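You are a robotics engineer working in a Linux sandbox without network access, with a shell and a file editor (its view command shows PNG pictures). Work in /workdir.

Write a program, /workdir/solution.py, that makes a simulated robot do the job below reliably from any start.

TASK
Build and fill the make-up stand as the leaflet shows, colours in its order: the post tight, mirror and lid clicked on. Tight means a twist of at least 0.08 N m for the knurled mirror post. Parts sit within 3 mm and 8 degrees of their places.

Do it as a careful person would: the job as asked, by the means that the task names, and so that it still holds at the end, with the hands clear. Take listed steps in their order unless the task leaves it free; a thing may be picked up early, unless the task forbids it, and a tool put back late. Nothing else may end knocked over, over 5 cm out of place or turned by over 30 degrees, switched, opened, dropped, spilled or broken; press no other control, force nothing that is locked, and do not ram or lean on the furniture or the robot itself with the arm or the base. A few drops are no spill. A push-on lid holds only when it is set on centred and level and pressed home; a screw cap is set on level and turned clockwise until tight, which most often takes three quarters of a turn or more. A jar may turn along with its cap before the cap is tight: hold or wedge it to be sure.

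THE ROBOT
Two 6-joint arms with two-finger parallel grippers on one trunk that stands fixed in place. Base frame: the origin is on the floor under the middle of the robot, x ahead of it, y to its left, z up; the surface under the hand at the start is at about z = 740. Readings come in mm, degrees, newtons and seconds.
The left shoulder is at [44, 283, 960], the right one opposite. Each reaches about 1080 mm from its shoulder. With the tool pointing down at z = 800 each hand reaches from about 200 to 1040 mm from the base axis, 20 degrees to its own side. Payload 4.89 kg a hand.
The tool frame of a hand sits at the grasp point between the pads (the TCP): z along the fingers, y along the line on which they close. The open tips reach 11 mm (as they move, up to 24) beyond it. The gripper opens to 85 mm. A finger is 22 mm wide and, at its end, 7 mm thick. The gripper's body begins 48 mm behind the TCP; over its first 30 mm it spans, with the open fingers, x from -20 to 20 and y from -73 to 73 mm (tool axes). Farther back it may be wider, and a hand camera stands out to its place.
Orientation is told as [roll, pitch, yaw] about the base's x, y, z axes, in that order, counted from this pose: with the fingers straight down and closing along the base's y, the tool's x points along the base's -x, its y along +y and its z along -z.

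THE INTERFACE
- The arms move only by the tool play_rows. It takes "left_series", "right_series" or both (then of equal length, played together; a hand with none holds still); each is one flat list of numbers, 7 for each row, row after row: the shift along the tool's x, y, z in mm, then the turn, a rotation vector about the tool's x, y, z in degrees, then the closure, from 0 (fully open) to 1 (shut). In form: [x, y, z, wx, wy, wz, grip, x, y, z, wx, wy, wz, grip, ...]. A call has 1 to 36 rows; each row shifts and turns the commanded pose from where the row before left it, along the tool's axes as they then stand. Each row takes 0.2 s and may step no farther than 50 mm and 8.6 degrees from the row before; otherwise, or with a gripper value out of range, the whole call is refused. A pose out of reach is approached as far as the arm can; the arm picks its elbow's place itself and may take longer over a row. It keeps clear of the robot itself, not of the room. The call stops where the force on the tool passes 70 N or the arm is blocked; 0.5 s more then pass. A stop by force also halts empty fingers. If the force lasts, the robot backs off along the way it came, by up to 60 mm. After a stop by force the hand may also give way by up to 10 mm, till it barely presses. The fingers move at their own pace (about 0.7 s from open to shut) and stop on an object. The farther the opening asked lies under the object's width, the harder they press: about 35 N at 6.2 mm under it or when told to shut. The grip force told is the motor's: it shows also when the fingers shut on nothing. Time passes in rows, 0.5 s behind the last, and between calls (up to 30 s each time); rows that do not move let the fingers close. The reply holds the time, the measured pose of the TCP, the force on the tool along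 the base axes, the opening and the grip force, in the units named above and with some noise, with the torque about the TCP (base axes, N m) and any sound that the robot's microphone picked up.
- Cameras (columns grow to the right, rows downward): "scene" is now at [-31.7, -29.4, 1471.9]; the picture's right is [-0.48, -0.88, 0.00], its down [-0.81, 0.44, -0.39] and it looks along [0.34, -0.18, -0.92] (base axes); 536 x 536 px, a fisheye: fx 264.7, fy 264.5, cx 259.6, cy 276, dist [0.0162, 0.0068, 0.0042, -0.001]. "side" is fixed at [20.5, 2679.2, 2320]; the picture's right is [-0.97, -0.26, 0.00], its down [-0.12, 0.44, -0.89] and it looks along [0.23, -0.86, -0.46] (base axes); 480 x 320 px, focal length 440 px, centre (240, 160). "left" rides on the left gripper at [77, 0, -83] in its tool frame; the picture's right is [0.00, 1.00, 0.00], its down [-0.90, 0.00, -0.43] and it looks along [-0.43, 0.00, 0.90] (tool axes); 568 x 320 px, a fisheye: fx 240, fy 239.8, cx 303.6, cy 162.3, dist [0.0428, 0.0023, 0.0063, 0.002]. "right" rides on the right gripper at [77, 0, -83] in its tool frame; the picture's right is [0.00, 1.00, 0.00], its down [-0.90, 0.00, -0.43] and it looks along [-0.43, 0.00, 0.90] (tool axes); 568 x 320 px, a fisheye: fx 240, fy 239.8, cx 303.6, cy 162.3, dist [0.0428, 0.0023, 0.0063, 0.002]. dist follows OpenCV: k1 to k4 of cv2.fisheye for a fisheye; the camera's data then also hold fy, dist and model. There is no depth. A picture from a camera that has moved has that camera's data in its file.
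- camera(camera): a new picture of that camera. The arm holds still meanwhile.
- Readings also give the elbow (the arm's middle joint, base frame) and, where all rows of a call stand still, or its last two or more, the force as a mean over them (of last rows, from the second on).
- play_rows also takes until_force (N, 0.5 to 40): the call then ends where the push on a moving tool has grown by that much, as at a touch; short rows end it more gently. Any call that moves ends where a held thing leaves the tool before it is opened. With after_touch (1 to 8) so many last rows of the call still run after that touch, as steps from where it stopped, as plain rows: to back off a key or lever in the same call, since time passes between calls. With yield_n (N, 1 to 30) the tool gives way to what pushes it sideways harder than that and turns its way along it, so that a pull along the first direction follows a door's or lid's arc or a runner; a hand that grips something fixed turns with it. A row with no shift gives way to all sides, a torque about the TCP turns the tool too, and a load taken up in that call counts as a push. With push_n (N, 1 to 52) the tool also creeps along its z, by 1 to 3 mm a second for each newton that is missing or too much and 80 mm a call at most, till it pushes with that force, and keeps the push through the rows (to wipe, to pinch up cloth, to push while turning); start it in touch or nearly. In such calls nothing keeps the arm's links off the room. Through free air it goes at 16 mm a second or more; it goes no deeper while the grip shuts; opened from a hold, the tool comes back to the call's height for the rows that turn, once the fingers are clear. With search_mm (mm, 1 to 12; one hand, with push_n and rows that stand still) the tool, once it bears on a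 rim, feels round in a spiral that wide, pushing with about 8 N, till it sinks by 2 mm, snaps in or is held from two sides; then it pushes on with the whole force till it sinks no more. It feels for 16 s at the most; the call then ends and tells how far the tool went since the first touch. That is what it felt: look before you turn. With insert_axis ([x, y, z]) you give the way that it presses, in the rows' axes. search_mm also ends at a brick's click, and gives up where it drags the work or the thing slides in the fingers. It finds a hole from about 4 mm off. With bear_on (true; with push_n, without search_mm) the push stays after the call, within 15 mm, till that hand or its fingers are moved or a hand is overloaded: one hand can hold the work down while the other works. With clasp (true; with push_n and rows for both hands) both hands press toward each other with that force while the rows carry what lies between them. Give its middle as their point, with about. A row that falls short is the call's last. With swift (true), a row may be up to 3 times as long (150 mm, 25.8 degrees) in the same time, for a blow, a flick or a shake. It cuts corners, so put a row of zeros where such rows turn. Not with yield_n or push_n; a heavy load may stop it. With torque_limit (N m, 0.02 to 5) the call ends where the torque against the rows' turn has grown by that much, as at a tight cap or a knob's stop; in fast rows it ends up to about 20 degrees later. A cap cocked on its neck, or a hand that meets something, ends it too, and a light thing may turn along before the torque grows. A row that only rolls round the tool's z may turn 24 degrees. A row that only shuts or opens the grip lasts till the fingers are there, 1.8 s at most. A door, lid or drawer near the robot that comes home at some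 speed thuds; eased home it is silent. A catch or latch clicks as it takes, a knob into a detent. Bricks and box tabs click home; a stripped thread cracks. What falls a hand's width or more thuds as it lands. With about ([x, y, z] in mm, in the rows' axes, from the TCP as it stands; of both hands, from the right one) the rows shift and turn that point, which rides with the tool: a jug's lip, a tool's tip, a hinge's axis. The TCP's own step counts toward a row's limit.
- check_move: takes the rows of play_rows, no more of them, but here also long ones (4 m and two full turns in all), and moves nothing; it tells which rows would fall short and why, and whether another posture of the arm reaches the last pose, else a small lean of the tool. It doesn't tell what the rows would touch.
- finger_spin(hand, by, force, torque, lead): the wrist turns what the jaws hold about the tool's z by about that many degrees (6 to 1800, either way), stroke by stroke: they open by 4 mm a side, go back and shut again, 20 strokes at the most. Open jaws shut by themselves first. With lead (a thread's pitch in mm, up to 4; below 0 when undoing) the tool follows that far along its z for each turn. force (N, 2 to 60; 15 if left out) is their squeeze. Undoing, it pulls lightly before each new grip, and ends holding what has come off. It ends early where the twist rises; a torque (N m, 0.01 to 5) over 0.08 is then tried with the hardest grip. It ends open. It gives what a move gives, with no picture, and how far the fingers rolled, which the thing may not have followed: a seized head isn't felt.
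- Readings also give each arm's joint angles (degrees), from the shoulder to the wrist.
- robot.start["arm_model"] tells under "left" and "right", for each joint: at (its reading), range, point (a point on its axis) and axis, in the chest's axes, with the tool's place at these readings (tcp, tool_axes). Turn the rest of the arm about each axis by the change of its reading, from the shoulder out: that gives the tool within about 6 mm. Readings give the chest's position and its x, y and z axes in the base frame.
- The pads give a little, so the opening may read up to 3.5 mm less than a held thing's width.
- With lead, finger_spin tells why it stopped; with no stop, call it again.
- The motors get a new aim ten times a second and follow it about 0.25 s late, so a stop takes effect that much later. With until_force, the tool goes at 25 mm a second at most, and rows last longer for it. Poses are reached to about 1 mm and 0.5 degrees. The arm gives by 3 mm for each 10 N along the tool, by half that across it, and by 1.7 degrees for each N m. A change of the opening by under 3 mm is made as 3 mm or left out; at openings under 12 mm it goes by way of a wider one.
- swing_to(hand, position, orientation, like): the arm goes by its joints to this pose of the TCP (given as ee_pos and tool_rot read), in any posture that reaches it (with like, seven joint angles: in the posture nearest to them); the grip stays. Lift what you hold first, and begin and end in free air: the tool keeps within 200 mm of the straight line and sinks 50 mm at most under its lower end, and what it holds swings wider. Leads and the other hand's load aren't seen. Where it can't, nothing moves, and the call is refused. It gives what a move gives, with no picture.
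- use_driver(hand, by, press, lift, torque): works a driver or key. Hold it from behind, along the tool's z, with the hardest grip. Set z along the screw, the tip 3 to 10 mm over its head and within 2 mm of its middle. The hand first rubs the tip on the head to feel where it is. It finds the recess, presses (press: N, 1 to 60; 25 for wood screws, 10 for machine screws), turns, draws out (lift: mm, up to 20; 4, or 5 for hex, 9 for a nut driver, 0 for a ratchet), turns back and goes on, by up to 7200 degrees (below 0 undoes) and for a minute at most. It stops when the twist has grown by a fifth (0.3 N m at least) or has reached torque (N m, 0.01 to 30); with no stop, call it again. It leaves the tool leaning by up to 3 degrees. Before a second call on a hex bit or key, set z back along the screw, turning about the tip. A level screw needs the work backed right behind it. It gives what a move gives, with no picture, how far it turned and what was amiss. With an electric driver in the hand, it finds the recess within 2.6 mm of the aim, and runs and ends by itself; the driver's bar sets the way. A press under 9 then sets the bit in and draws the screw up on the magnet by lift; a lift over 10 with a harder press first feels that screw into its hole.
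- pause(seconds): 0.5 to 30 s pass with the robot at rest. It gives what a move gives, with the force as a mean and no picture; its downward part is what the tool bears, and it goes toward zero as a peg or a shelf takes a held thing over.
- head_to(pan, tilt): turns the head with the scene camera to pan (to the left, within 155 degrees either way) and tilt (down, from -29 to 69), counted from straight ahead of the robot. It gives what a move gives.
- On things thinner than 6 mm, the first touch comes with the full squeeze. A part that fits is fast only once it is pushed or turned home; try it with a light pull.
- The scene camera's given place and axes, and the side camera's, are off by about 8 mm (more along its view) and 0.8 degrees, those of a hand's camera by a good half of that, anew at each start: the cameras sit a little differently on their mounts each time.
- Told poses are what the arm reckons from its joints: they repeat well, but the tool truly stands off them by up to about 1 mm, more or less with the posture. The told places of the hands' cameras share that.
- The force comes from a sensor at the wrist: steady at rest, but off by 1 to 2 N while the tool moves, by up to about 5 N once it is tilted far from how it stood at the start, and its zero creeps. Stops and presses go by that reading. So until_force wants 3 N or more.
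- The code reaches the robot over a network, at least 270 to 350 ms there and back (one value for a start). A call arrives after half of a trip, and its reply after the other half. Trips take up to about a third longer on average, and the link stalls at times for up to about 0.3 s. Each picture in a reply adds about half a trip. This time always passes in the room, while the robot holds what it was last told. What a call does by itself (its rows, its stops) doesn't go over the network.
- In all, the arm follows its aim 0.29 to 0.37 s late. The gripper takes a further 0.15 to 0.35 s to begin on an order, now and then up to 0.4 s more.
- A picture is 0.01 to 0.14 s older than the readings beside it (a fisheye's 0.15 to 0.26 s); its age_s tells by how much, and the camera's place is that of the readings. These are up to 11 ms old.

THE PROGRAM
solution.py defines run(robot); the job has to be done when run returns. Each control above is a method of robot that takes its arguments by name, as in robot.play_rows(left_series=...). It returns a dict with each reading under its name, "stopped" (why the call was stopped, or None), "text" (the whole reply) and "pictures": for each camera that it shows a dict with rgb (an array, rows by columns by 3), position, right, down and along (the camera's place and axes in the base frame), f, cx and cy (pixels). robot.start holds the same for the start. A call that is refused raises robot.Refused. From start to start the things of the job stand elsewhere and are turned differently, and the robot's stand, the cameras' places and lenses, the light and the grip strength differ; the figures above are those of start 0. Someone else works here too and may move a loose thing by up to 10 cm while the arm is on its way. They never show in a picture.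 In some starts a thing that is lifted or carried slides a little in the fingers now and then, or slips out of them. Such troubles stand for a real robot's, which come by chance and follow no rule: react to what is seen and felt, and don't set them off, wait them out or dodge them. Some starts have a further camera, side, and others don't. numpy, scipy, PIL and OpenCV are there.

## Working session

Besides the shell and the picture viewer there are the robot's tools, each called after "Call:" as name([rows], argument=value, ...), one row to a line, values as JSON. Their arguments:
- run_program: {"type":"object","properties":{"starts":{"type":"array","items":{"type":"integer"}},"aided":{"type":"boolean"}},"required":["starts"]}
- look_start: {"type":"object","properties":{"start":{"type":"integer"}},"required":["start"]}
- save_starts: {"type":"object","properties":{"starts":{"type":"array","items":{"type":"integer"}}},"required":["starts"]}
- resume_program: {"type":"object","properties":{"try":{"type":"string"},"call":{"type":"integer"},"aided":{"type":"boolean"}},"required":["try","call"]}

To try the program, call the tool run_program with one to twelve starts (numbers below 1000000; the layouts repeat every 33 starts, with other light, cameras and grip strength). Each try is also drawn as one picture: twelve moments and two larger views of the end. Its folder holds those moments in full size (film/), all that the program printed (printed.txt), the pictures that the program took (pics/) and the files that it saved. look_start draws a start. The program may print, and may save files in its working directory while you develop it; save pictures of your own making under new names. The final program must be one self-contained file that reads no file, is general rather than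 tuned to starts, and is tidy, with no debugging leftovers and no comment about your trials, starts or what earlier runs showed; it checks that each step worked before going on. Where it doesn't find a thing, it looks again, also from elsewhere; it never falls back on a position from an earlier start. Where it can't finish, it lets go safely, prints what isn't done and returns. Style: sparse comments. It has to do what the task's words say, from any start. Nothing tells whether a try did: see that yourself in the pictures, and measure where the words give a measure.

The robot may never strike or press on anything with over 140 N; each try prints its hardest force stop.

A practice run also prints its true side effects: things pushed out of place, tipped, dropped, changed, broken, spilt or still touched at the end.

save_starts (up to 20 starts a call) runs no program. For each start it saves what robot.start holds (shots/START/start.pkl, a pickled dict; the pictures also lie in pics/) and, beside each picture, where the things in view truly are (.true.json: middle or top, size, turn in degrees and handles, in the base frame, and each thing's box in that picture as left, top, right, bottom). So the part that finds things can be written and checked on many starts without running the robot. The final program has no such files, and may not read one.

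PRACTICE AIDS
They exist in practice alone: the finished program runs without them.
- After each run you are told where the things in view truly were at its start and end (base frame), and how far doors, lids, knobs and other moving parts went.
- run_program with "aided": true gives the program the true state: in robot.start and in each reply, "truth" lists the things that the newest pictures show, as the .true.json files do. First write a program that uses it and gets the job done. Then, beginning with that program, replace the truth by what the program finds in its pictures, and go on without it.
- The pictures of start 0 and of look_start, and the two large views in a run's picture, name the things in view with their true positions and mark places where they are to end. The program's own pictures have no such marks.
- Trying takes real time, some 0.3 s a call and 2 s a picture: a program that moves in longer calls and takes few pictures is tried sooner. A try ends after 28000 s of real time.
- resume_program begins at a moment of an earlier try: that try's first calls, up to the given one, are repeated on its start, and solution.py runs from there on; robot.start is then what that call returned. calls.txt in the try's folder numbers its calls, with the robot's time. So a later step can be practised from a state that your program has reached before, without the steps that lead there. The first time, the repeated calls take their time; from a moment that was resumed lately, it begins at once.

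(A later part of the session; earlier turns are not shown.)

```bash
cd /workdir; ls; wc -l src/*; cat build.sh
```

```text
__pycache__
allfake.sh
ba.py
bench.py
build.sh
cal20.npy
cal20r.npy
cam.py
cases.pkl
clr.py
col.py
colours.pkl
colp.py
colq.py
colr.py
cols.py
cs.py
cv.py
dcol.py
dev.py
dimfit.py
dims.py
dr.py
dv.py
ed.py
fake.py
feat.py
fin.py
found.pkl
ih.py
ih2.py
ih3.py
kin.py
lay.py
lg.sh
lib0.py
lib1.py
lv.py
meas.py
mkcases.py
mktrack.py
mo.py
mont.py
pal.py
pb.py
pics
rb.py
runs
sb.py
sh.py
shots
solution.py
src
start0
sv.py
t1.py
t2.py
t3.py
t4.py
tb.py
tcases.pkl
texcal.pkl
texcal.py
tr.sh
truths.py
tv.py
wp.py
x_div.py
x_drop.py
x_exp.py
   347 src/a_geom.py
   225 src/b_view.py
   461 src/c_find.py
   235 src/d_arm.py
   231 src/e_plan.py
   356 src/f_job.py
   347 src/g_job.py
  2202 total
#!/bin/bash
# build.sh [final] [extra files]: concatenates src into solution.py
cd /workdir
if [ "$1" = final ]; then cat src/[a-x]_*.py | grep -v '#D$' > solution.py
else cat src/[a-x]_*.py "$@" > solution.py; fi
python -m py_compile solution.py && wc -l solution.py
```

```bash
cd /workdir; cat src/a_geom.py src/b_view.py
```

```text
"""Builds and fills the bamboo make-up stand. Lengths are in mm, angles in degrees, poses are 4x4 matrices."""
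import collections
import contextlib
import functools
import itertools

import cv2
import numpy as np
from scipy.ndimage import maximum_filter1d
from scipy.spatial import cKDTree
from scipy.spatial.distance import cdist
from scipy.spatial.transform import Rotation

TABLE = 740.0
X, Y, Z = np.eye(3)
DOWN = np.diag([-1.0, 1.0, -1.0])
SIDES = {"left": 1, "right": -1}
RANDOM = np.random.default_rng(0)


np.set_printoptions(precision=2, suppress=True, linewidth=200, legacy="1.25")  #D
def log(*words):  #D
    with open("log.txt", "a") as f: print(*words, file=f)  #D
  #D
  #D
KEPT = []  #D
def keep(view, arm, truth=None):  #D
    import pickle  #D
    KEPT.append(dict(truth=truth, held=arm.held and (arm.held.name, arm.held.taken_from), carriers={a.name: b.name for a, b in arm.world.carrier.items()}, side=arm.side, jpg=cv2.imencode(".jpg", view.raw, [1, 97])[1], told=view.told, mount=view.mount.copy(), tool=view.hand.at, width=arm.width, things={n: t.at for n, t in arm.world.things.items()}, lens=(view.focal, view.middle, view.dist)))  #D
    with open("looks.pkl", "ab") as f: pickle.dump(KEPT.pop(), f)  #D
    KEPT.append(0); log("  look", len(KEPT) - 1, arm.side, arm.reading["time_s"], view.hand.at[:3, 3])  #D
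class Trouble(Exception):
    """A step did not work out; the job looks again and retries, as often as its patience allows."""
    patience = 8


class NoWay(Trouble):
    """A pose can't be reached."""


class Missing(Trouble):
    """A thing is nowhere to be seen."""
    patience = 3


class Moved(Trouble):
    """A thing is not where it was."""


# ---------------------------------------------------------------- geometry

def rot(vector):
    return Rotation.from_rotvec(np.radians(vector)).as_matrix()


def turn_of(matrix):
    return np.degrees(Rotation.from_matrix(matrix).as_rotvec())


def pose(position=(0, 0, 0), axes=np.eye(3)):
    result = np.zeros(np.broadcast_shapes(np.shape(position)[:-1], np.shape(axes)[:-2]) + (4, 4))
    result[..., :3, :3], result[..., :3, 3], result[..., 3, 3] = axes, position, 1
    return result


def apply(frame, points):
    return np.asarray(points, float) @ np.swapaxes(frame[..., :3, :3], -1, -2) + (
        frame[..., None, :3, 3] if frame.ndim > 2 else frame[:3, 3])


def shifted(frame, by):
    return pose(frame[..., :3, 3] + by, frame[..., :3, :3])


def standing(x, y, yaw=0.0, z=TABLE):
    return pose((x, y, z), rot(yaw * Z))


def yaw_of(frame):
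    return np.degrees(np.arctan2(frame[1, 0], frame[0, 0]))


def angle(a, b):
    return np.degrees(np.arccos(np.clip(np.sum(a * b, -1), -1, 1)))


def norm(vectors):
    return np.sqrt(np.einsum("...i,...i", vectors, vectors))


def unit(vectors):
    return vectors / (norm(vectors)[..., None] + 1e-12)


def between(a, b, step, turn_step):
    """Poses that lead evenly from a (left out) to b."""
    shift, turn = b[:3, 3] - a[:3, 3], turn_of(a[:3, :3].T @ b[:3, :3])
    count = int(max(1, np.ceil(norm(shift) / step), np.ceil(norm(turn) / turn_step)))
    share = np.arange(1, count + 1)[:, None] / count
    return pose(a[:3, 3] + share * shift, a[:3, :3] @ rot(share * turn))


def through(start, poses, step, turn_step):
    return np.concatenate([between(a, b, step, turn_step) for a, b in zip([start, *poses], poses)])


def batched(function, values, size):
    """Applies a function to an array a part at a time, which keeps the memory in use small."""
    return np.concatenate([function(values[i:i + size]) for i in range(0, len(values), size)] or [[]])


inv = np.linalg.inv


# ---------------------------------------------------------------- shapes

# Each colour in shadow, in plain light and at its brightest, relative to the table top.
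PALETTE = {
    "table": ((0.5, 0.5, 0.5), (0.9, 0.9, 0.9), (1.15, 1.15, 1.15)),
    "white": ((0.6, 0.55, 0.51), (1.0, 0.98, 0.95), (1.2, 1.18, 1.18)),
    "black": ((0, 0, 0), (0.14, 0.135, 0.13), (0.3, 0.29, 0.29)),
    "bamboo": ((0.36, 0.24, 0.08), (0.85, 0.635, 0.33), (1.06, 0.88, 0.54)),
    "walnut": ((0.3, 0.18, 0.07), (0.6, 0.39, 0.2), (0.83, 0.6, 0.34)),
    "ebony": ((0.04, 0.01, 0.005), (0.21, 0.1, 0.035), (0.45, 0.28, 0.18)),
    "ebony, lit": ((0.28, 0.15, 0.06), (0.42, 0.24, 0.12), (0.58, 0.39, 0.29)),
    "brass": ((0.28, 0.17, 0.01), (0.58, 0.4, 0.06), (1.0, 0.83, 0.36)),
    "brass, near wood": ((0.25, 0.1, 0.005), (0.5, 0.28, 0.015), (0.8, 0.55, 0.08)),
    "teal": ((0.09, 0.17, 0.14), (0.34, 0.54, 0.48), (0.59, 0.86, 0.81)),
    "red": ((0.28, 0.025, 0.025), (0.63, 0.08, 0.09), (0.95, 0.12, 0.14)),
    "orange": ((0.42, 0.14, 0.03), (0.82, 0.33, 0.06), (1.14, 0.58, 0.1)),
    "pink": ((0.44, 0.19, 0.25), (0.87, 0.46, 0.58), (1.17, 0.75, 0.93)),
    "purple": ((0.12, 0.05, 0.17), (0.31, 0.145, 0.43), (0.52, 0.27, 0.71)),
    "glass": ((0, 0, 0), (0.75, 0.75, 0.75), (1.2, 1.2, 1.2))}
COLOURS, SHADES = [*PALETTE, "cut"], np.array(list(PALETTE.values()))
TINTS = SHADES[:, 1]


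def box(colour, x, y, z, round_axis=None, soft=False):
    """Each span is a pair of limits, or a half width about zero. Soft edges don't show in pictures."""
    spans = np.array([(-s, s) if np.isscalar(s) else s for s in (x, y, z)], float)
    radial = np.zeros(3) if round_axis is None else 1 - np.eye(3)[round_axis]
    return COLOURS.index(colour), spans.mean(1), np.abs(np.diff(spans)[:, 0]) / 2, radial, soft


def rod(colour, radius, z, x=0.0, y=0.0):
    return box(colour, (x - radius, x + radius), (y - radius, y + radius), z, 2)


class Shape:
    """Boxes and cylinders, less those of the colour "cut"."""

    def __init__(self, *solids):
        self.solids = solids
        self.colour, self.mid, self.half, self.radial, self.soft = map(np.array, zip(*solids))
        self.cut = self.colour == COLOURS.index("cut")
        self.round = self.radial.any(1)
        self.radius = (self.half * self.radial).max(1)
        self.low, self.high = (self.mid - self.half)[~self.cut].min(0), (self.mid + self.half)[~self.cut].max(0)
        self.centre, self.size = (self.low + self.high) / 2, norm(self.high - self.low) / 2

    def gaps(self, points):
        local = points[..., None, :] - self.mid
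        over = np.abs(local) - self.half
        ring = (norm(local * self.radial) - self.radius)[..., None]
        over = np.where(self.radial > 0, ring, over)
        outside = np.sqrt((np.maximum(over, 0) ** 2 * (1 - self.radial / 2)).sum(-1))
        return outside + np.minimum(over.max(-1), 0)

    def distance(self, points):
        def nearest(gaps):
            return np.maximum(gaps[:, ~self.cut].min(1), -gaps[:, self.cut].min(1, initial=1e9))
        return batched(lambda part: nearest(self.gaps(part)), points.reshape(-1, 3), 10000).reshape(points.shape[:-1])

    def colour_at(self, points):
        return self.colour[~self.cut][self.gaps(points)[..., ~self.cut].argmin(-1)]

    def cast(self, eye, rays):
        """Depth, surface normal and colour where each ray first meets the shape."""
        origin, slope = eye - self.mid, 1 / np.where(np.abs(rays) < 1e-9, 1e-9, rays).T[:, None]
        middle, spread = -origin.T[..., None] * slope, self.half.T[..., None] * np.abs(slope)
        if self.round.any():
            a, b = self.radial @ rays.T ** 2 + 1e-12, origin * self.radial @ rays.T
            square = b * b - a * ((origin ** 2 * self.radial).sum(1) - self.radius ** 2)[:, None]
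            middle = np.where(self.radial.T[..., None], -b / a, middle)
            spread = np.where(self.radial.T[..., None], np.sign(square) * np.sqrt(np.abs(square)) / a, spread)
        enter, leave = middle - spread, middle + spread
        near, far = enter.max(0), leave.min(0)
        depth = np.where(self.cut[:, None], far, near)
        solid = (near < far) & (depth > 0)
        if self.cut.any():
            within = (near[:, None] < depth + 1e-4) & (far[:, None] > depth + 1e-4)
            solid &= within[~self.cut].any(0) & ~within[self.cut].any(0)
        depth = np.where(solid, depth, np.inf)
        ray, first = np.arange(len(rays)), depth.argmin(0)
        depth, cut = depth[first, ray], self.cut[first]
        face = np.where(cut, leave[:, first, ray].argmin(0), enter[:, first, ray].argmax(0))
        axes = np.where(self.radial[first, face][:, None], self.radial[first], np.eye(3)[face])
        normal = unit((origin[first] + rays * np.minimum(depth, 1e4)[:, None]) * axes)
        return depth, np.where(cut[:, None], -normal, normal), self.colour[np.where(cut, 0, first)]

    def edges(self):
        """Points along the sharp edges, and the edges' directions."""
        points, tangents = [], []
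        for mid, half, radial, radius in itertools.compress(zip(self.mid, self.half, self.radial, self.radius), ~self.soft):
            for i in range(3):
                along, u, v = np.roll(np.eye(3), -i, 0)
                if not radius:
                    line = np.arange(0.8 - half[i], half[i] - 0.5, 1.2)[:, None] * along
                    for a, b in itertools.product((-1, 1), repeat=2):
                        points.append(mid + half * (a * u + b * v) + line)
                        tangents.append(np.tile(along, (len(line), 1)))
                elif not radial[i]:
                    phase = np.linspace(0, 2 * np.pi, int(5 * radius), endpoint=False)[:, None]
                    for a in (-1, 1):
                        points.append(mid + a * half * along + radius * (np.cos(phase) * u + np.sin(phase) * v))
                        tangents.append(np.cos(phase) * v - np.sin(phase) * u)
        points, tangents = np.vstack(points), np.vstack(tangents)
        keep = np.abs(self.distance(points)) < 0.05
        return points[keep], tangents[keep]

    def outline(self, eye):
        """The sharp edges and the cylinders' flanks as seen from a point."""
        points, tangents = [self.edges[0]], [self.edges[1]]
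        for i in np.flatnonzero(self.round & ~self.cut):
            along, to_eye, radius = 1 - self.radial[i], (eye - self.mid[i]) * self.radial[i], self.radius[i]
            cosine = radius / max(norm(to_eye), 1e-6)
            if cosine < 0.8:
                line = np.arange(0.8 - self.half[i] @ along, self.half[i] @ along - 0.5, 1.2)[:, None] * along
                for sine in np.sqrt(1 - cosine ** 2) * np.array([-1, 1]):
                    points.append(self.mid[i] + line + radius * (
                        cosine * unit(to_eye) + sine * np.cross(along, unit(to_eye))))
                    tangents.append(np.tile(along, (len(line), 1)))
        return np.vstack(points), np.vstack(tangents)

    def uncut(self):
        return Shape(*itertools.compress(self.solids, ~self.cut))

    @functools.cache
    def skin(self, step):
        """Points about a step apart on the outer faces, with their normals."""
        points, normals = [], []
        for i in np.flatnonzero(~self.cut):
            half, radial = self.half[i], self.radial[i]
            grid = np.stack(np.meshgrid(*[np.linspace(-1, 1, int(np.ceil(2 * h / step)) + 1) for h in half]), -1)
            grid = grid[np.abs(grid).max(-1) == 1]
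            normal = np.trunc(grid)
            if self.round[i]:
                ring = unit(grid * radial) * np.abs(grid * radial).max(1, keepdims=True)
                grid, normal = grid * (1 - radial) + ring, normal * (1 - radial) + ring * (norm(ring) > 0.999)[:, None]
            points.append(self.mid[i] + grid * half)
            normals.append(unit(normal))
        points, normals = np.vstack(points), np.vstack(normals)
        keep = self.distance(points + 0.3 * normals) > 0.1
        keep &= self.distance(points) < 0.05
        return points[keep], normals[keep]


PLATE, FRAME_DEPTH, FRAME_Y, STUD_Y, RING_Y = 14.0, 16.0, -30.0, 50.0, 40.0
COLUMNS, ROWS = (-54, -18, 18, 54), {"polish": FRAME_Y + 18, "lipstick": FRAME_Y - 18}
PLAN, PLAN_SCALE = Shape(box("bamboo", 63.5, (13, 81), (-0.2, 0))), 127 / 280
LEAFLET, CARTON = Shape(box("glass", (-340, 90), (0, 330), (-20, 0))), Shape(box("glass", (0, 150), 700, (0, 200)))
SHAPES = {
    "base": Shape(
        box("bamboo", 140, 75, (0, 12.3)), box("bamboo", 138, 73, (12, PLATE), soft=True),
        box("bamboo", 77, (FRAME_Y - 41, FRAME_Y + 41), (PLATE, 29.7)), box("cut", 70, (FRAME_Y - 34, FRAME_Y + 34), (PLATE, 70)),
        box("cut", 73, (FRAME_Y - 2.5, FRAME_Y + 2.5), (PLATE, 70)),
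        *[box("cut", (x - 2.5, x + 2.5), (FRAME_Y - 37, FRAME_Y + 37), (PLATE, 70)) for x in (-36, 0, 36)],
        *[rod("bamboo", 28.5, (PLATE, 20.3), x, RING_Y) for x in (-108, 108)],
        *[rod("cut", 24.7, (PLATE, 60), x, RING_Y) for x in (-108, 108)], rod("brass", 4, (PLATE, 24), 0, STUD_Y)),
    "rack": Shape(
        box("walnut", 85, 85, (0, 8)), rod("walnut", 5, (8, 19), 55, -30),
        *[box("walnut", (x - 29, x + 29), (y + s * 2.5, y + s * 5.5), (8, 14))
          for x, y in ((0, 65), (-40, 20), (-40, -25), (-40, -68)) for s in (-1, 1)]),
    "long divider": Shape(box("ebony", 72.5, 2, (0, 30)), *[box("cut", (x - 2.5, x + 2.5), 2.02, (15, 31)) for x in (-36, 0, 36)]),
    "short divider": Shape(box("ebony", 36.5, 2, (0, 30)), box("cut", 2.5, 2.02, (-1, 15))),
    "post": Shape(rod("brass", 16, (0, 12)), rod("brass", 8.3, (12, 61)), rod("brass", 5, (61, 73))),
    "mirror": Shape(rod("brass", 9, (0, 19)), box("brass", 45, 5.7, (17, 107), 1), box("glass", 42, 5.8, (20, 104), 1, True)),
    "cup": Shape(rod("black", 23.9, (0, 85)), rod("cut", 22, (3, 120))),
    "pot": Shape(rod("teal", 24, (0, 55)), rod("cut", 22.3, (3, 90))),
    "lid": Shape(rod("bamboo", 21, (0, 5.5)), rod("bamboo", 24.2, (5.5, 10)), rod("bamboo", 8.7, (10, 24.8)))}
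HUES = ("red", "orange", "pink", "purple")
for hue in HUES:
    SHAPES[hue + " polish"] = Shape(rod(hue, 13.9, (0, 33.3)), rod(hue, 8.2, (33.3, 39)), rod("white", 8, (39, 71.5)),
                                    rod(hue, 5.6, (71.5, 72)))
    SHAPES[hue + " lipstick"] = Shape(rod("brass", 10.3, (0, 24.8)), rod(hue, 10.35, (24.8, 71)))


def tip_reach(width):
    """How far the finger tips stand beyond the TCP."""
    return np.sqrt(57 ** 2 - (width / 2 - 5.9) ** 2) - 32.7


@functools.cache
def hand_shape(width):
    tip, pad = tip_reach(width), width / 2
    solids = [box("black", 20, 36, (-78, -48)), rod("black", 40, (-140, -78)), box("black", (40, 98), 22, (-112, -88))]
    for s in (-1, 1):
        solids += [box("black", 11, (s * pad, s * (pad + 7)), (tip - 42, tip)),
                   box("black", 9, (s * (pad + 7), s * (pad + 12)), (tip - 42, tip - 9)),
                   box("black", 14, (s * (pad + 1), s * (pad + 32)), (tip - 58, tip - 40))]
        for share in (0.25, 0.6):
            inner, outer, z = pad + share * (8 - pad), pad + 38 + share * (32 - pad), tip - 52 - share * (tip + 32)
            solids.append(box("black", 19, (s * inner, s * outer), (z - 10, z + 10)))
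    return Shape(*solids)


class Thing:
    def __init__(self, name, shape, at=None):
        self.name, self.shape, self.at = name, shape, at
        self.last_seen = self.taken_from = None

    @property
    def centre(self):
        return apply(self.at, self.shape.centre)

    def distance(self, points):
        return self.shape.distance(apply(inv(self.at), points))


def cast(things, eye, rays):
    """Depth, normal, colour and thing number of what each ray meets; the table is number -1."""
    depth = np.where(rays[:, 2] < -1e-3, (TABLE - eye[2]) / np.minimum(rays[:, 2], -1e-3), 1e4)
    normal, colour, owner = np.tile(Z, (len(rays), 1)), np.zeros(len(rays), int), np.full(len(rays), -1)
    for i, thing in enumerate(things):
        to_centre, axes = thing.centre - eye, thing.at[:3, :3]
        near = np.flatnonzero(to_centre @ to_centre - np.maximum(rays @ to_centre, 0) ** 2 < thing.shape.size ** 2)
        if len(near):
            hit, facing, tint = thing.shape.cast((eye - thing.at[:3, 3]) @ axes, rays[near] @ axes)
            first = hit < depth[near]
            near = near[first]
            depth[near], normal[near], colour[near], owner[near] = hit[first], facing[first] @ axes.T, tint[first], i
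    return depth, normal, colour, owner


def clearance(points, radii, things, cap=25.0, table_factor=1):
    """For each set of points, its least distance from the table and the things."""
    least = np.minimum(table_factor * ((points[..., 2] - radii).min(-1) - TABLE), cap)
    sets, radii = np.repeat(np.arange(len(points)), len(radii)), np.tile(radii, len(points))
    points = points.reshape(-1, 3)
    for thing in things:
        half = np.abs(thing.at[:3, :3]) @ (thing.shape.high - thing.shape.low) / 2 + cap
        near = np.flatnonzero(np.abs(points[:, 1] - thing.centre[1]) < half[1] + radii)
        near = near[(np.abs(points[near] - thing.centre) < half + radii[near, None]).all(1)]
        np.minimum.at(least, sets[near], thing.distance(points[near]) - radii[near])
    return least


# ---------------------------------------------------------------- pictures

CONTRAST, RIDGE = np.array([[0.25, 0.25, 0.2], [1.2, -1.2, 0], [0, 1, -1]]).T, 0.1


class View:
    """One picture of a hand camera. The mount is that camera's correction, shared by all its views."""

    def __init__(self, picture, mount, tool, width):
        left, _, right = np.linalg.svd(np.array([picture[k] for k in ("right", "down", "along")], float).T)
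        self.told, self.mount = pose(picture["position"], left @ right), mount
        self.focal = np.array([picture["f"], picture.get("fy", picture["f"])])
        self.middle, self.dist = np.array([picture["cx"], picture["cy"]]), picture["dist"]
        self.hand = Thing("hand", hand_shape(round(width)), tool)
        self.raw = np.asarray(picture["rgb"])
        self.limit = np.array(self.raw.shape[1::-1]) - 1

    @property
    def camera(self):
        return self.told @ self.mount

    @property
    def eye(self):
        return self.camera[:3, 3]

    def bend(self, theta):
        square, k = theta * theta, self.dist
        return 1 + square * (k[0] + square * (k[1] + square * (k[2] + square * k[3])))

    def project(self, points, camera=None):
        camera = self.camera if camera is None else camera
        local = (points - camera[:3, 3]) @ camera[:3, :3]
        across = np.hypot(local[..., 0], local[..., 1]) + 1e-9
        theta = np.minimum(np.arctan2(across, local[..., 2]), 1.6)
        return self.middle + self.focal * local[..., :2] * (theta * self.bend(theta) / across)[..., None]

    def rays(self, pixels):
        flat = (pixels - self.middle) / self.focal
        theta = bent = norm(flat)
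        for _ in range(5):
            theta = bent / self.bend(theta)
        return np.concatenate([unit(flat) * np.sin(theta)[..., None], np.cos(theta)[..., None]], -1) @ self.camera[:3, :3].T

    def inside(self, pixels, margin=3):
        return ((pixels > margin) & (pixels < self.limit - margin)).all(-1) & (
            norm((pixels - self.middle) / self.focal) < 1.15)

    def grid(self, step):
        return np.stack(np.meshgrid(*[np.arange(0.0, n + 1, step) for n in self.limit]), -1)

    def image(self):
        """The picture divided by the table's colour."""
        pixels = self.grid(4).reshape(-1, 2)
        rays = self.rays(pixels)
        spots = self.eye + rays * ((TABLE - self.eye[2]) / np.minimum(rays[:, 2], -1e-3))[:, None]
        values = self.raw[::4, ::4].reshape(-1, 3).astype(np.float32)
        plain = (np.ptp(values, axis=1) < 0.22 * values.max(1)) & (values.min(1) > 60) & self.inside(pixels)
        on_table = plain & (np.abs(spots[:, 0] - 820) < 240) & (np.abs(spots[:, 1]) < 600)
        white = np.median(values[on_table if on_table.sum() > 100 else plain], 0) if plain.any() else 170
        return (self.raw / white).astype(np.float32)

    def likeness(self):
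        """For each colour and pixel, from 0 to 255: how well it suits, shaded or not, next to the best."""
        def traits(rgb):
            return rgb @ np.exp(2j * np.pi / 3 * np.arange(3)) / (rgb.max(-1) + 0.02), rgb.max(-1)
        (chroma, light), misfit = traits(self.image), []
        for chromas, lights in zip(*traits(SHADES)):
            expected, grey = np.interp(light, lights, chromas), abs(chromas[1]) < 0.2
            off = (chroma - expected) * np.conj(expected + 1e-6) / abs(expected + 1e-6)
            depth = off.real / (0.06 + 0.012 / (light + 0.02))
            hue = off.imag / ((0.02 + 0.005 / (light + 0.02)) * (1 + 1.3 * grey))
            shade = (light - lights[1]) / (np.where(light > lights[1], lights[2], lights[0]) - lights[1])
            misfit.append(4 * np.log1p(depth ** 2 / 4) + 6 * np.log1p(hue ** 2 / 6) + 2 * shade ** 2)
        misfit = np.array(misfit, np.float32)
        for name, variant in zip(PALETTE, misfit):
            plain = misfit[COLOURS.index(name.split(",")[0])]
            np.minimum(plain, variant, out=plain)
        misfit[-1] = least = np.minimum(misfit[:-1].min(0), 12)
        return (255 * np.exp((least - misfit) / 5)).astype(np.uint8)

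    def lines(self):
        """For each of eight headings and each pixel, from 0 to 1: how clearly a sharp edge runs through it."""
        image = cv2.GaussianBlur(np.sqrt(self.image + 0.02) @ CONTRAST, (0, 0), 0.8)
        slope, lines = cv2.Sobel(image, -1, 1, 0) + 1j * cv2.Sobel(image, -1, 0, 1), []
        for normal in np.exp(1j * np.pi / 8 * np.arange(8)):
            def moved(values, by):
                return cv2.warpAffine(values, np.array([[1, 0, by.real], [0, 1, by.imag]]), self.raw.shape[1::-1])
            turned = (slope / normal).astype(np.complex64)
            across = norm(sum(moved(turned.real.copy(), 1j * k * normal) for k in (-3, -1.5, 0, 1.5, 3))) / 5
            ridge = across - 0.7 * np.minimum(moved(across, 2.5 * normal), moved(across, -2.5 * normal))
            crest = across >= np.maximum(moved(across, normal), moved(across, -normal))
            lines.append(np.clip((ridge - 1.2 * norm(turned.imag)) / RIDGE, 0, 1) * (crest & ~self.hidden))
        return np.array(lines, np.float32)

    def cells(self, points):
        return np.moveaxis(np.clip(np.rint(self.project(points)), 0, self.limit).astype(int), -1, 0)

    def headings(self, points, tangents):
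        along = self.project(points + tangents) - self.project(points)
        return np.rint(np.arctan2(-along[..., 0], along[..., 1]) * 8 / np.pi).astype(int) % 8

    def hidden(self):
        grid = self.grid(3)
        owner = cast([self.hand], self.eye, self.rays(grid.reshape(-1, 2)))[3].reshape(grid.shape[:2])
        mask = ((owner == 0) | ~self.inside(grid)).astype(np.uint8)
        return cv2.dilate(cv2.resize(mask, self.raw.shape[1::-1]), np.ones((3, 3))) > 0

    def sample(self, pixels):
        grid = pixels.astype(np.float32).reshape(len(pixels), -1, 2)
        values = cv2.remap(self.image, grid, None, cv2.INTER_CUBIC, borderMode=cv2.BORDER_REPLICATE)
        return values.reshape(pixels.shape[:-1] + (3,))


def match_edges(view, thing, scene, reach):
    """Finds the thing's edges in a picture, up to reach pixels from where they are expected.

    Gives the points on the thing, the edges' normals in the picture, by how much they miss, how clearly they show,
    and the clarity at every half pixel across them."""
    eye, scene = view.eye, scene + [view.hand]
    points, tangents = thing.shape.outline(apply(inv(thing.at), eye))
    stride = max(1, int(norm(thing.centre - eye) * len(points) ** 0.5 / 2500))
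    points, tangents = apply(thing.at, points[::stride]), tangents[::stride] @ thing.at[:3, :3].T
    pixels = view.project(points)
    along = view.project(points + tangents) - pixels
    keep = view.inside(pixels) & (norm(along) * norm(points - eye) > 0.3 * view.focal[0])
    keep[keep] = cast(scene, eye, unit(points[keep] - eye))[0] > norm(points[keep] - eye) - 1.5
    points, pixels, along = points[keep], pixels[keep], unit(along[keep])
    across = along[:, ::-1] * [1, -1]
    sides = view.rays(pixels + np.array([-0.8, 0.8, -2.5, 2.5])[:, None, None] * across)
    depth, normal, colour, owner = (a.reshape(4, len(points), *a.shape[1:]) for a in cast(scene, eye, sides.reshape(-1, 3)))
    behind = depth[:2] > depth[1::-1] + 6
    shade = (0.72 + 0.28 * normal[:2, :, 2]) * np.where(behind & (colour[0] == colour[1]), 0.8, 1)
    expected = np.diff(TINTS[colour[:2]] * shade[..., None], axis=0)[0] @ CONTRAST
    nook = (colour[0] == colour[1]) & ~behind.any(0) & (depth[:2].mean(0) < norm(points - eye))
    keep = (norm(expected) > 0.035) & (owner != len(scene) - 1).all(0) & ~nook
    points, pixels, along, across, expected = (a[keep] for a in (points, pixels, along, across, expected))
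    if not len(points):
        return points, across, np.zeros(0), np.zeros(0), np.zeros((0, 4 * reach + 1))
    steps = np.arange(-reach - 1.5, reach + 1.6, 0.5)
    lines = pixels[:, None] + steps[:, None] * across[:, None]
    profile = sum(view.sample(lines + k * along[:, None]) for k in (-1, 0, 1)) @ CONTRAST / 3
    change = profile[:, 4:] - profile[:, :-4]
    slope = (change * unit(expected)[:, None]).sum(-1)
    if thing.name.endswith("divider") and abs(thing.at[2, 1]) > 0.4:  # its face may shine lighter than the shadows round it
        slope, expected = norm(change), np.full(expected.shape, 0.12)
    before, middle, after, steps = slope[:, :-2], slope[:, 1:-1], slope[:, 2:], steps[3:-3]
    clarity = np.clip(middle / (0.02 + 0.35 * norm(expected))[:, None], 0, 1.5) * (middle >= np.maximum(before, after))
    best = np.arange(len(points)), (clarity * np.exp(-(steps / reach) ** 2)).argmax(1)
    offset = steps[best[1]] + 0.25 * (after - before)[best] / np.maximum((2 * middle - before - after)[best], 1e-3)
    return points, across, np.clip(offset, -reach, reach), np.minimum(clarity[best], 1), np.minimum(clarity, 1)


def edge_slopes(view, points, across, frame):
    """How far the edges move in the picture for shifts along, and turns about, the frame's axes."""
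    rate = ((view.project(points[:, None] + 0.1 * np.eye(3)) - view.project(points)[:, None]) * across[:, None]).sum(-1) / 0.1
    return np.hstack([rate @ frame[:3, :3], np.radians(np.cross(points - frame[:3, 3], rate)) @ frame[:3, :3]])


def twist(frame, change):
    """The motion that shifts and turns by the six numbers of change along the frame's axes."""
    return frame @ pose(change[:3], rot(change[3:])) @ inv(frame)


FLAT = (30, 30, 0.001, 0.001, 0.001, 20)
NEARBY = (2, 2, 0.001, 0.001, 0.001, 2)
FREE = (10, 10, 10, 15, 15, 15)
SETTLED = (2, 2, 1.5, 2, 2, 2)
IN_HAND = (0.4, 1.5, 0.5, 0.3, 0.3, 0.5)


def fit(views, scene, groups, reaches=(5, 3, 2), mounts=()):
    """Moves each group (things, frame, slack along the frame's six axes), and the mounts, onto the pictures' edges."""
    slack = np.concatenate([group[2] for group in groups] + [(8, 8, 12, 1, 1, 1)] * len(mounts))
    total = np.zeros(len(slack))
    for reach in reaches:
        slopes, misses, weights = [], [], []
        for view, (i, (things, frame, _)) in itertools.product(views, enumerate(groups)):
            for thing in things:
                points, across, miss, clarity, _ = match_edges(view, thing, scene, reach)
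                slope = np.zeros((len(points), len(slack)))
                for j, axes, sign in [(i, frame, 1)] + [
                        (len(groups) + k, view.camera, -1) for k, mount in enumerate(mounts) if mount is view.mount]:
                    slope[:, 6 * j:6 * j + 6] = sign * edge_slopes(view, points, across, axes)
                slopes.append(slope)
                misses.append(miss)
                weights.append(clarity ** 2)
        slope, miss, weight = np.vstack(slopes), np.concatenate(misses), np.concatenate(weights)
        change = np.zeros(len(slack))
        for scale in reach * np.array([1, 0.6, 0.4, 0.3, 0.25, 0.25]):
            heavy = slope.T * (0.3 * weight / (1 + ((miss - slope @ change) / scale) ** 2) ** 2)
            change = np.linalg.solve(heavy @ slope + np.diag(slack ** -2.0), heavy @ miss - total / slack ** 2)
        total += change
        for (things, frame, _), part in zip(groups, change.reshape(-1, 6)):
            for thing in things:
                thing.at = twist(frame, part) @ thing.at
        for mount, part in zip(mounts, change.reshape(-1, 6)[len(groups):]):
            mount[:] = mount @ twist(np.eye(4), part)


def best_nudge(view, scene, things):
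    """Of all small moves over the table, the one that lays most of the things' edges on edges of the picture."""
    frame, span = pose(things[0].centre), np.arange(-14, 15)
    changes = np.stack(np.meshgrid(span, span, 0, 0, 0, 0.4 * span * (not is_round(things[0]))), -1).reshape(-1, 6)
    changes, votes, count = np.unique(changes, axis=0), 0, 0
    for thing in things:
        points, across, _, _, clarity = (a[::2] for a in match_edges(view, thing, scene, 36))
        index = np.rint(2 * edge_slopes(view, points, across, frame) @ changes.T).clip(-72, 72).astype(np.int16) + 72
        votes, count = votes + np.take_along_axis(maximum_filter1d(clarity, 5), index, 1).sum(0), count + len(points)
    return twist(frame, changes[np.argmax(votes - 0.008 * count * norm(changes))])


def support(views, scene, things):
    """The share of the things' edges that the pictures show where they are expected."""
    seen = []
    for view, thing in itertools.product(views, things):
        _, _, miss, clarity, _ = match_edges(view, thing, scene, 2)
        seen.append(clarity * np.exp(-(miss / 1.3) ** 2))
    seen = np.concatenate(seen)
    return seen.sum() / (len(seen) + 5)
```

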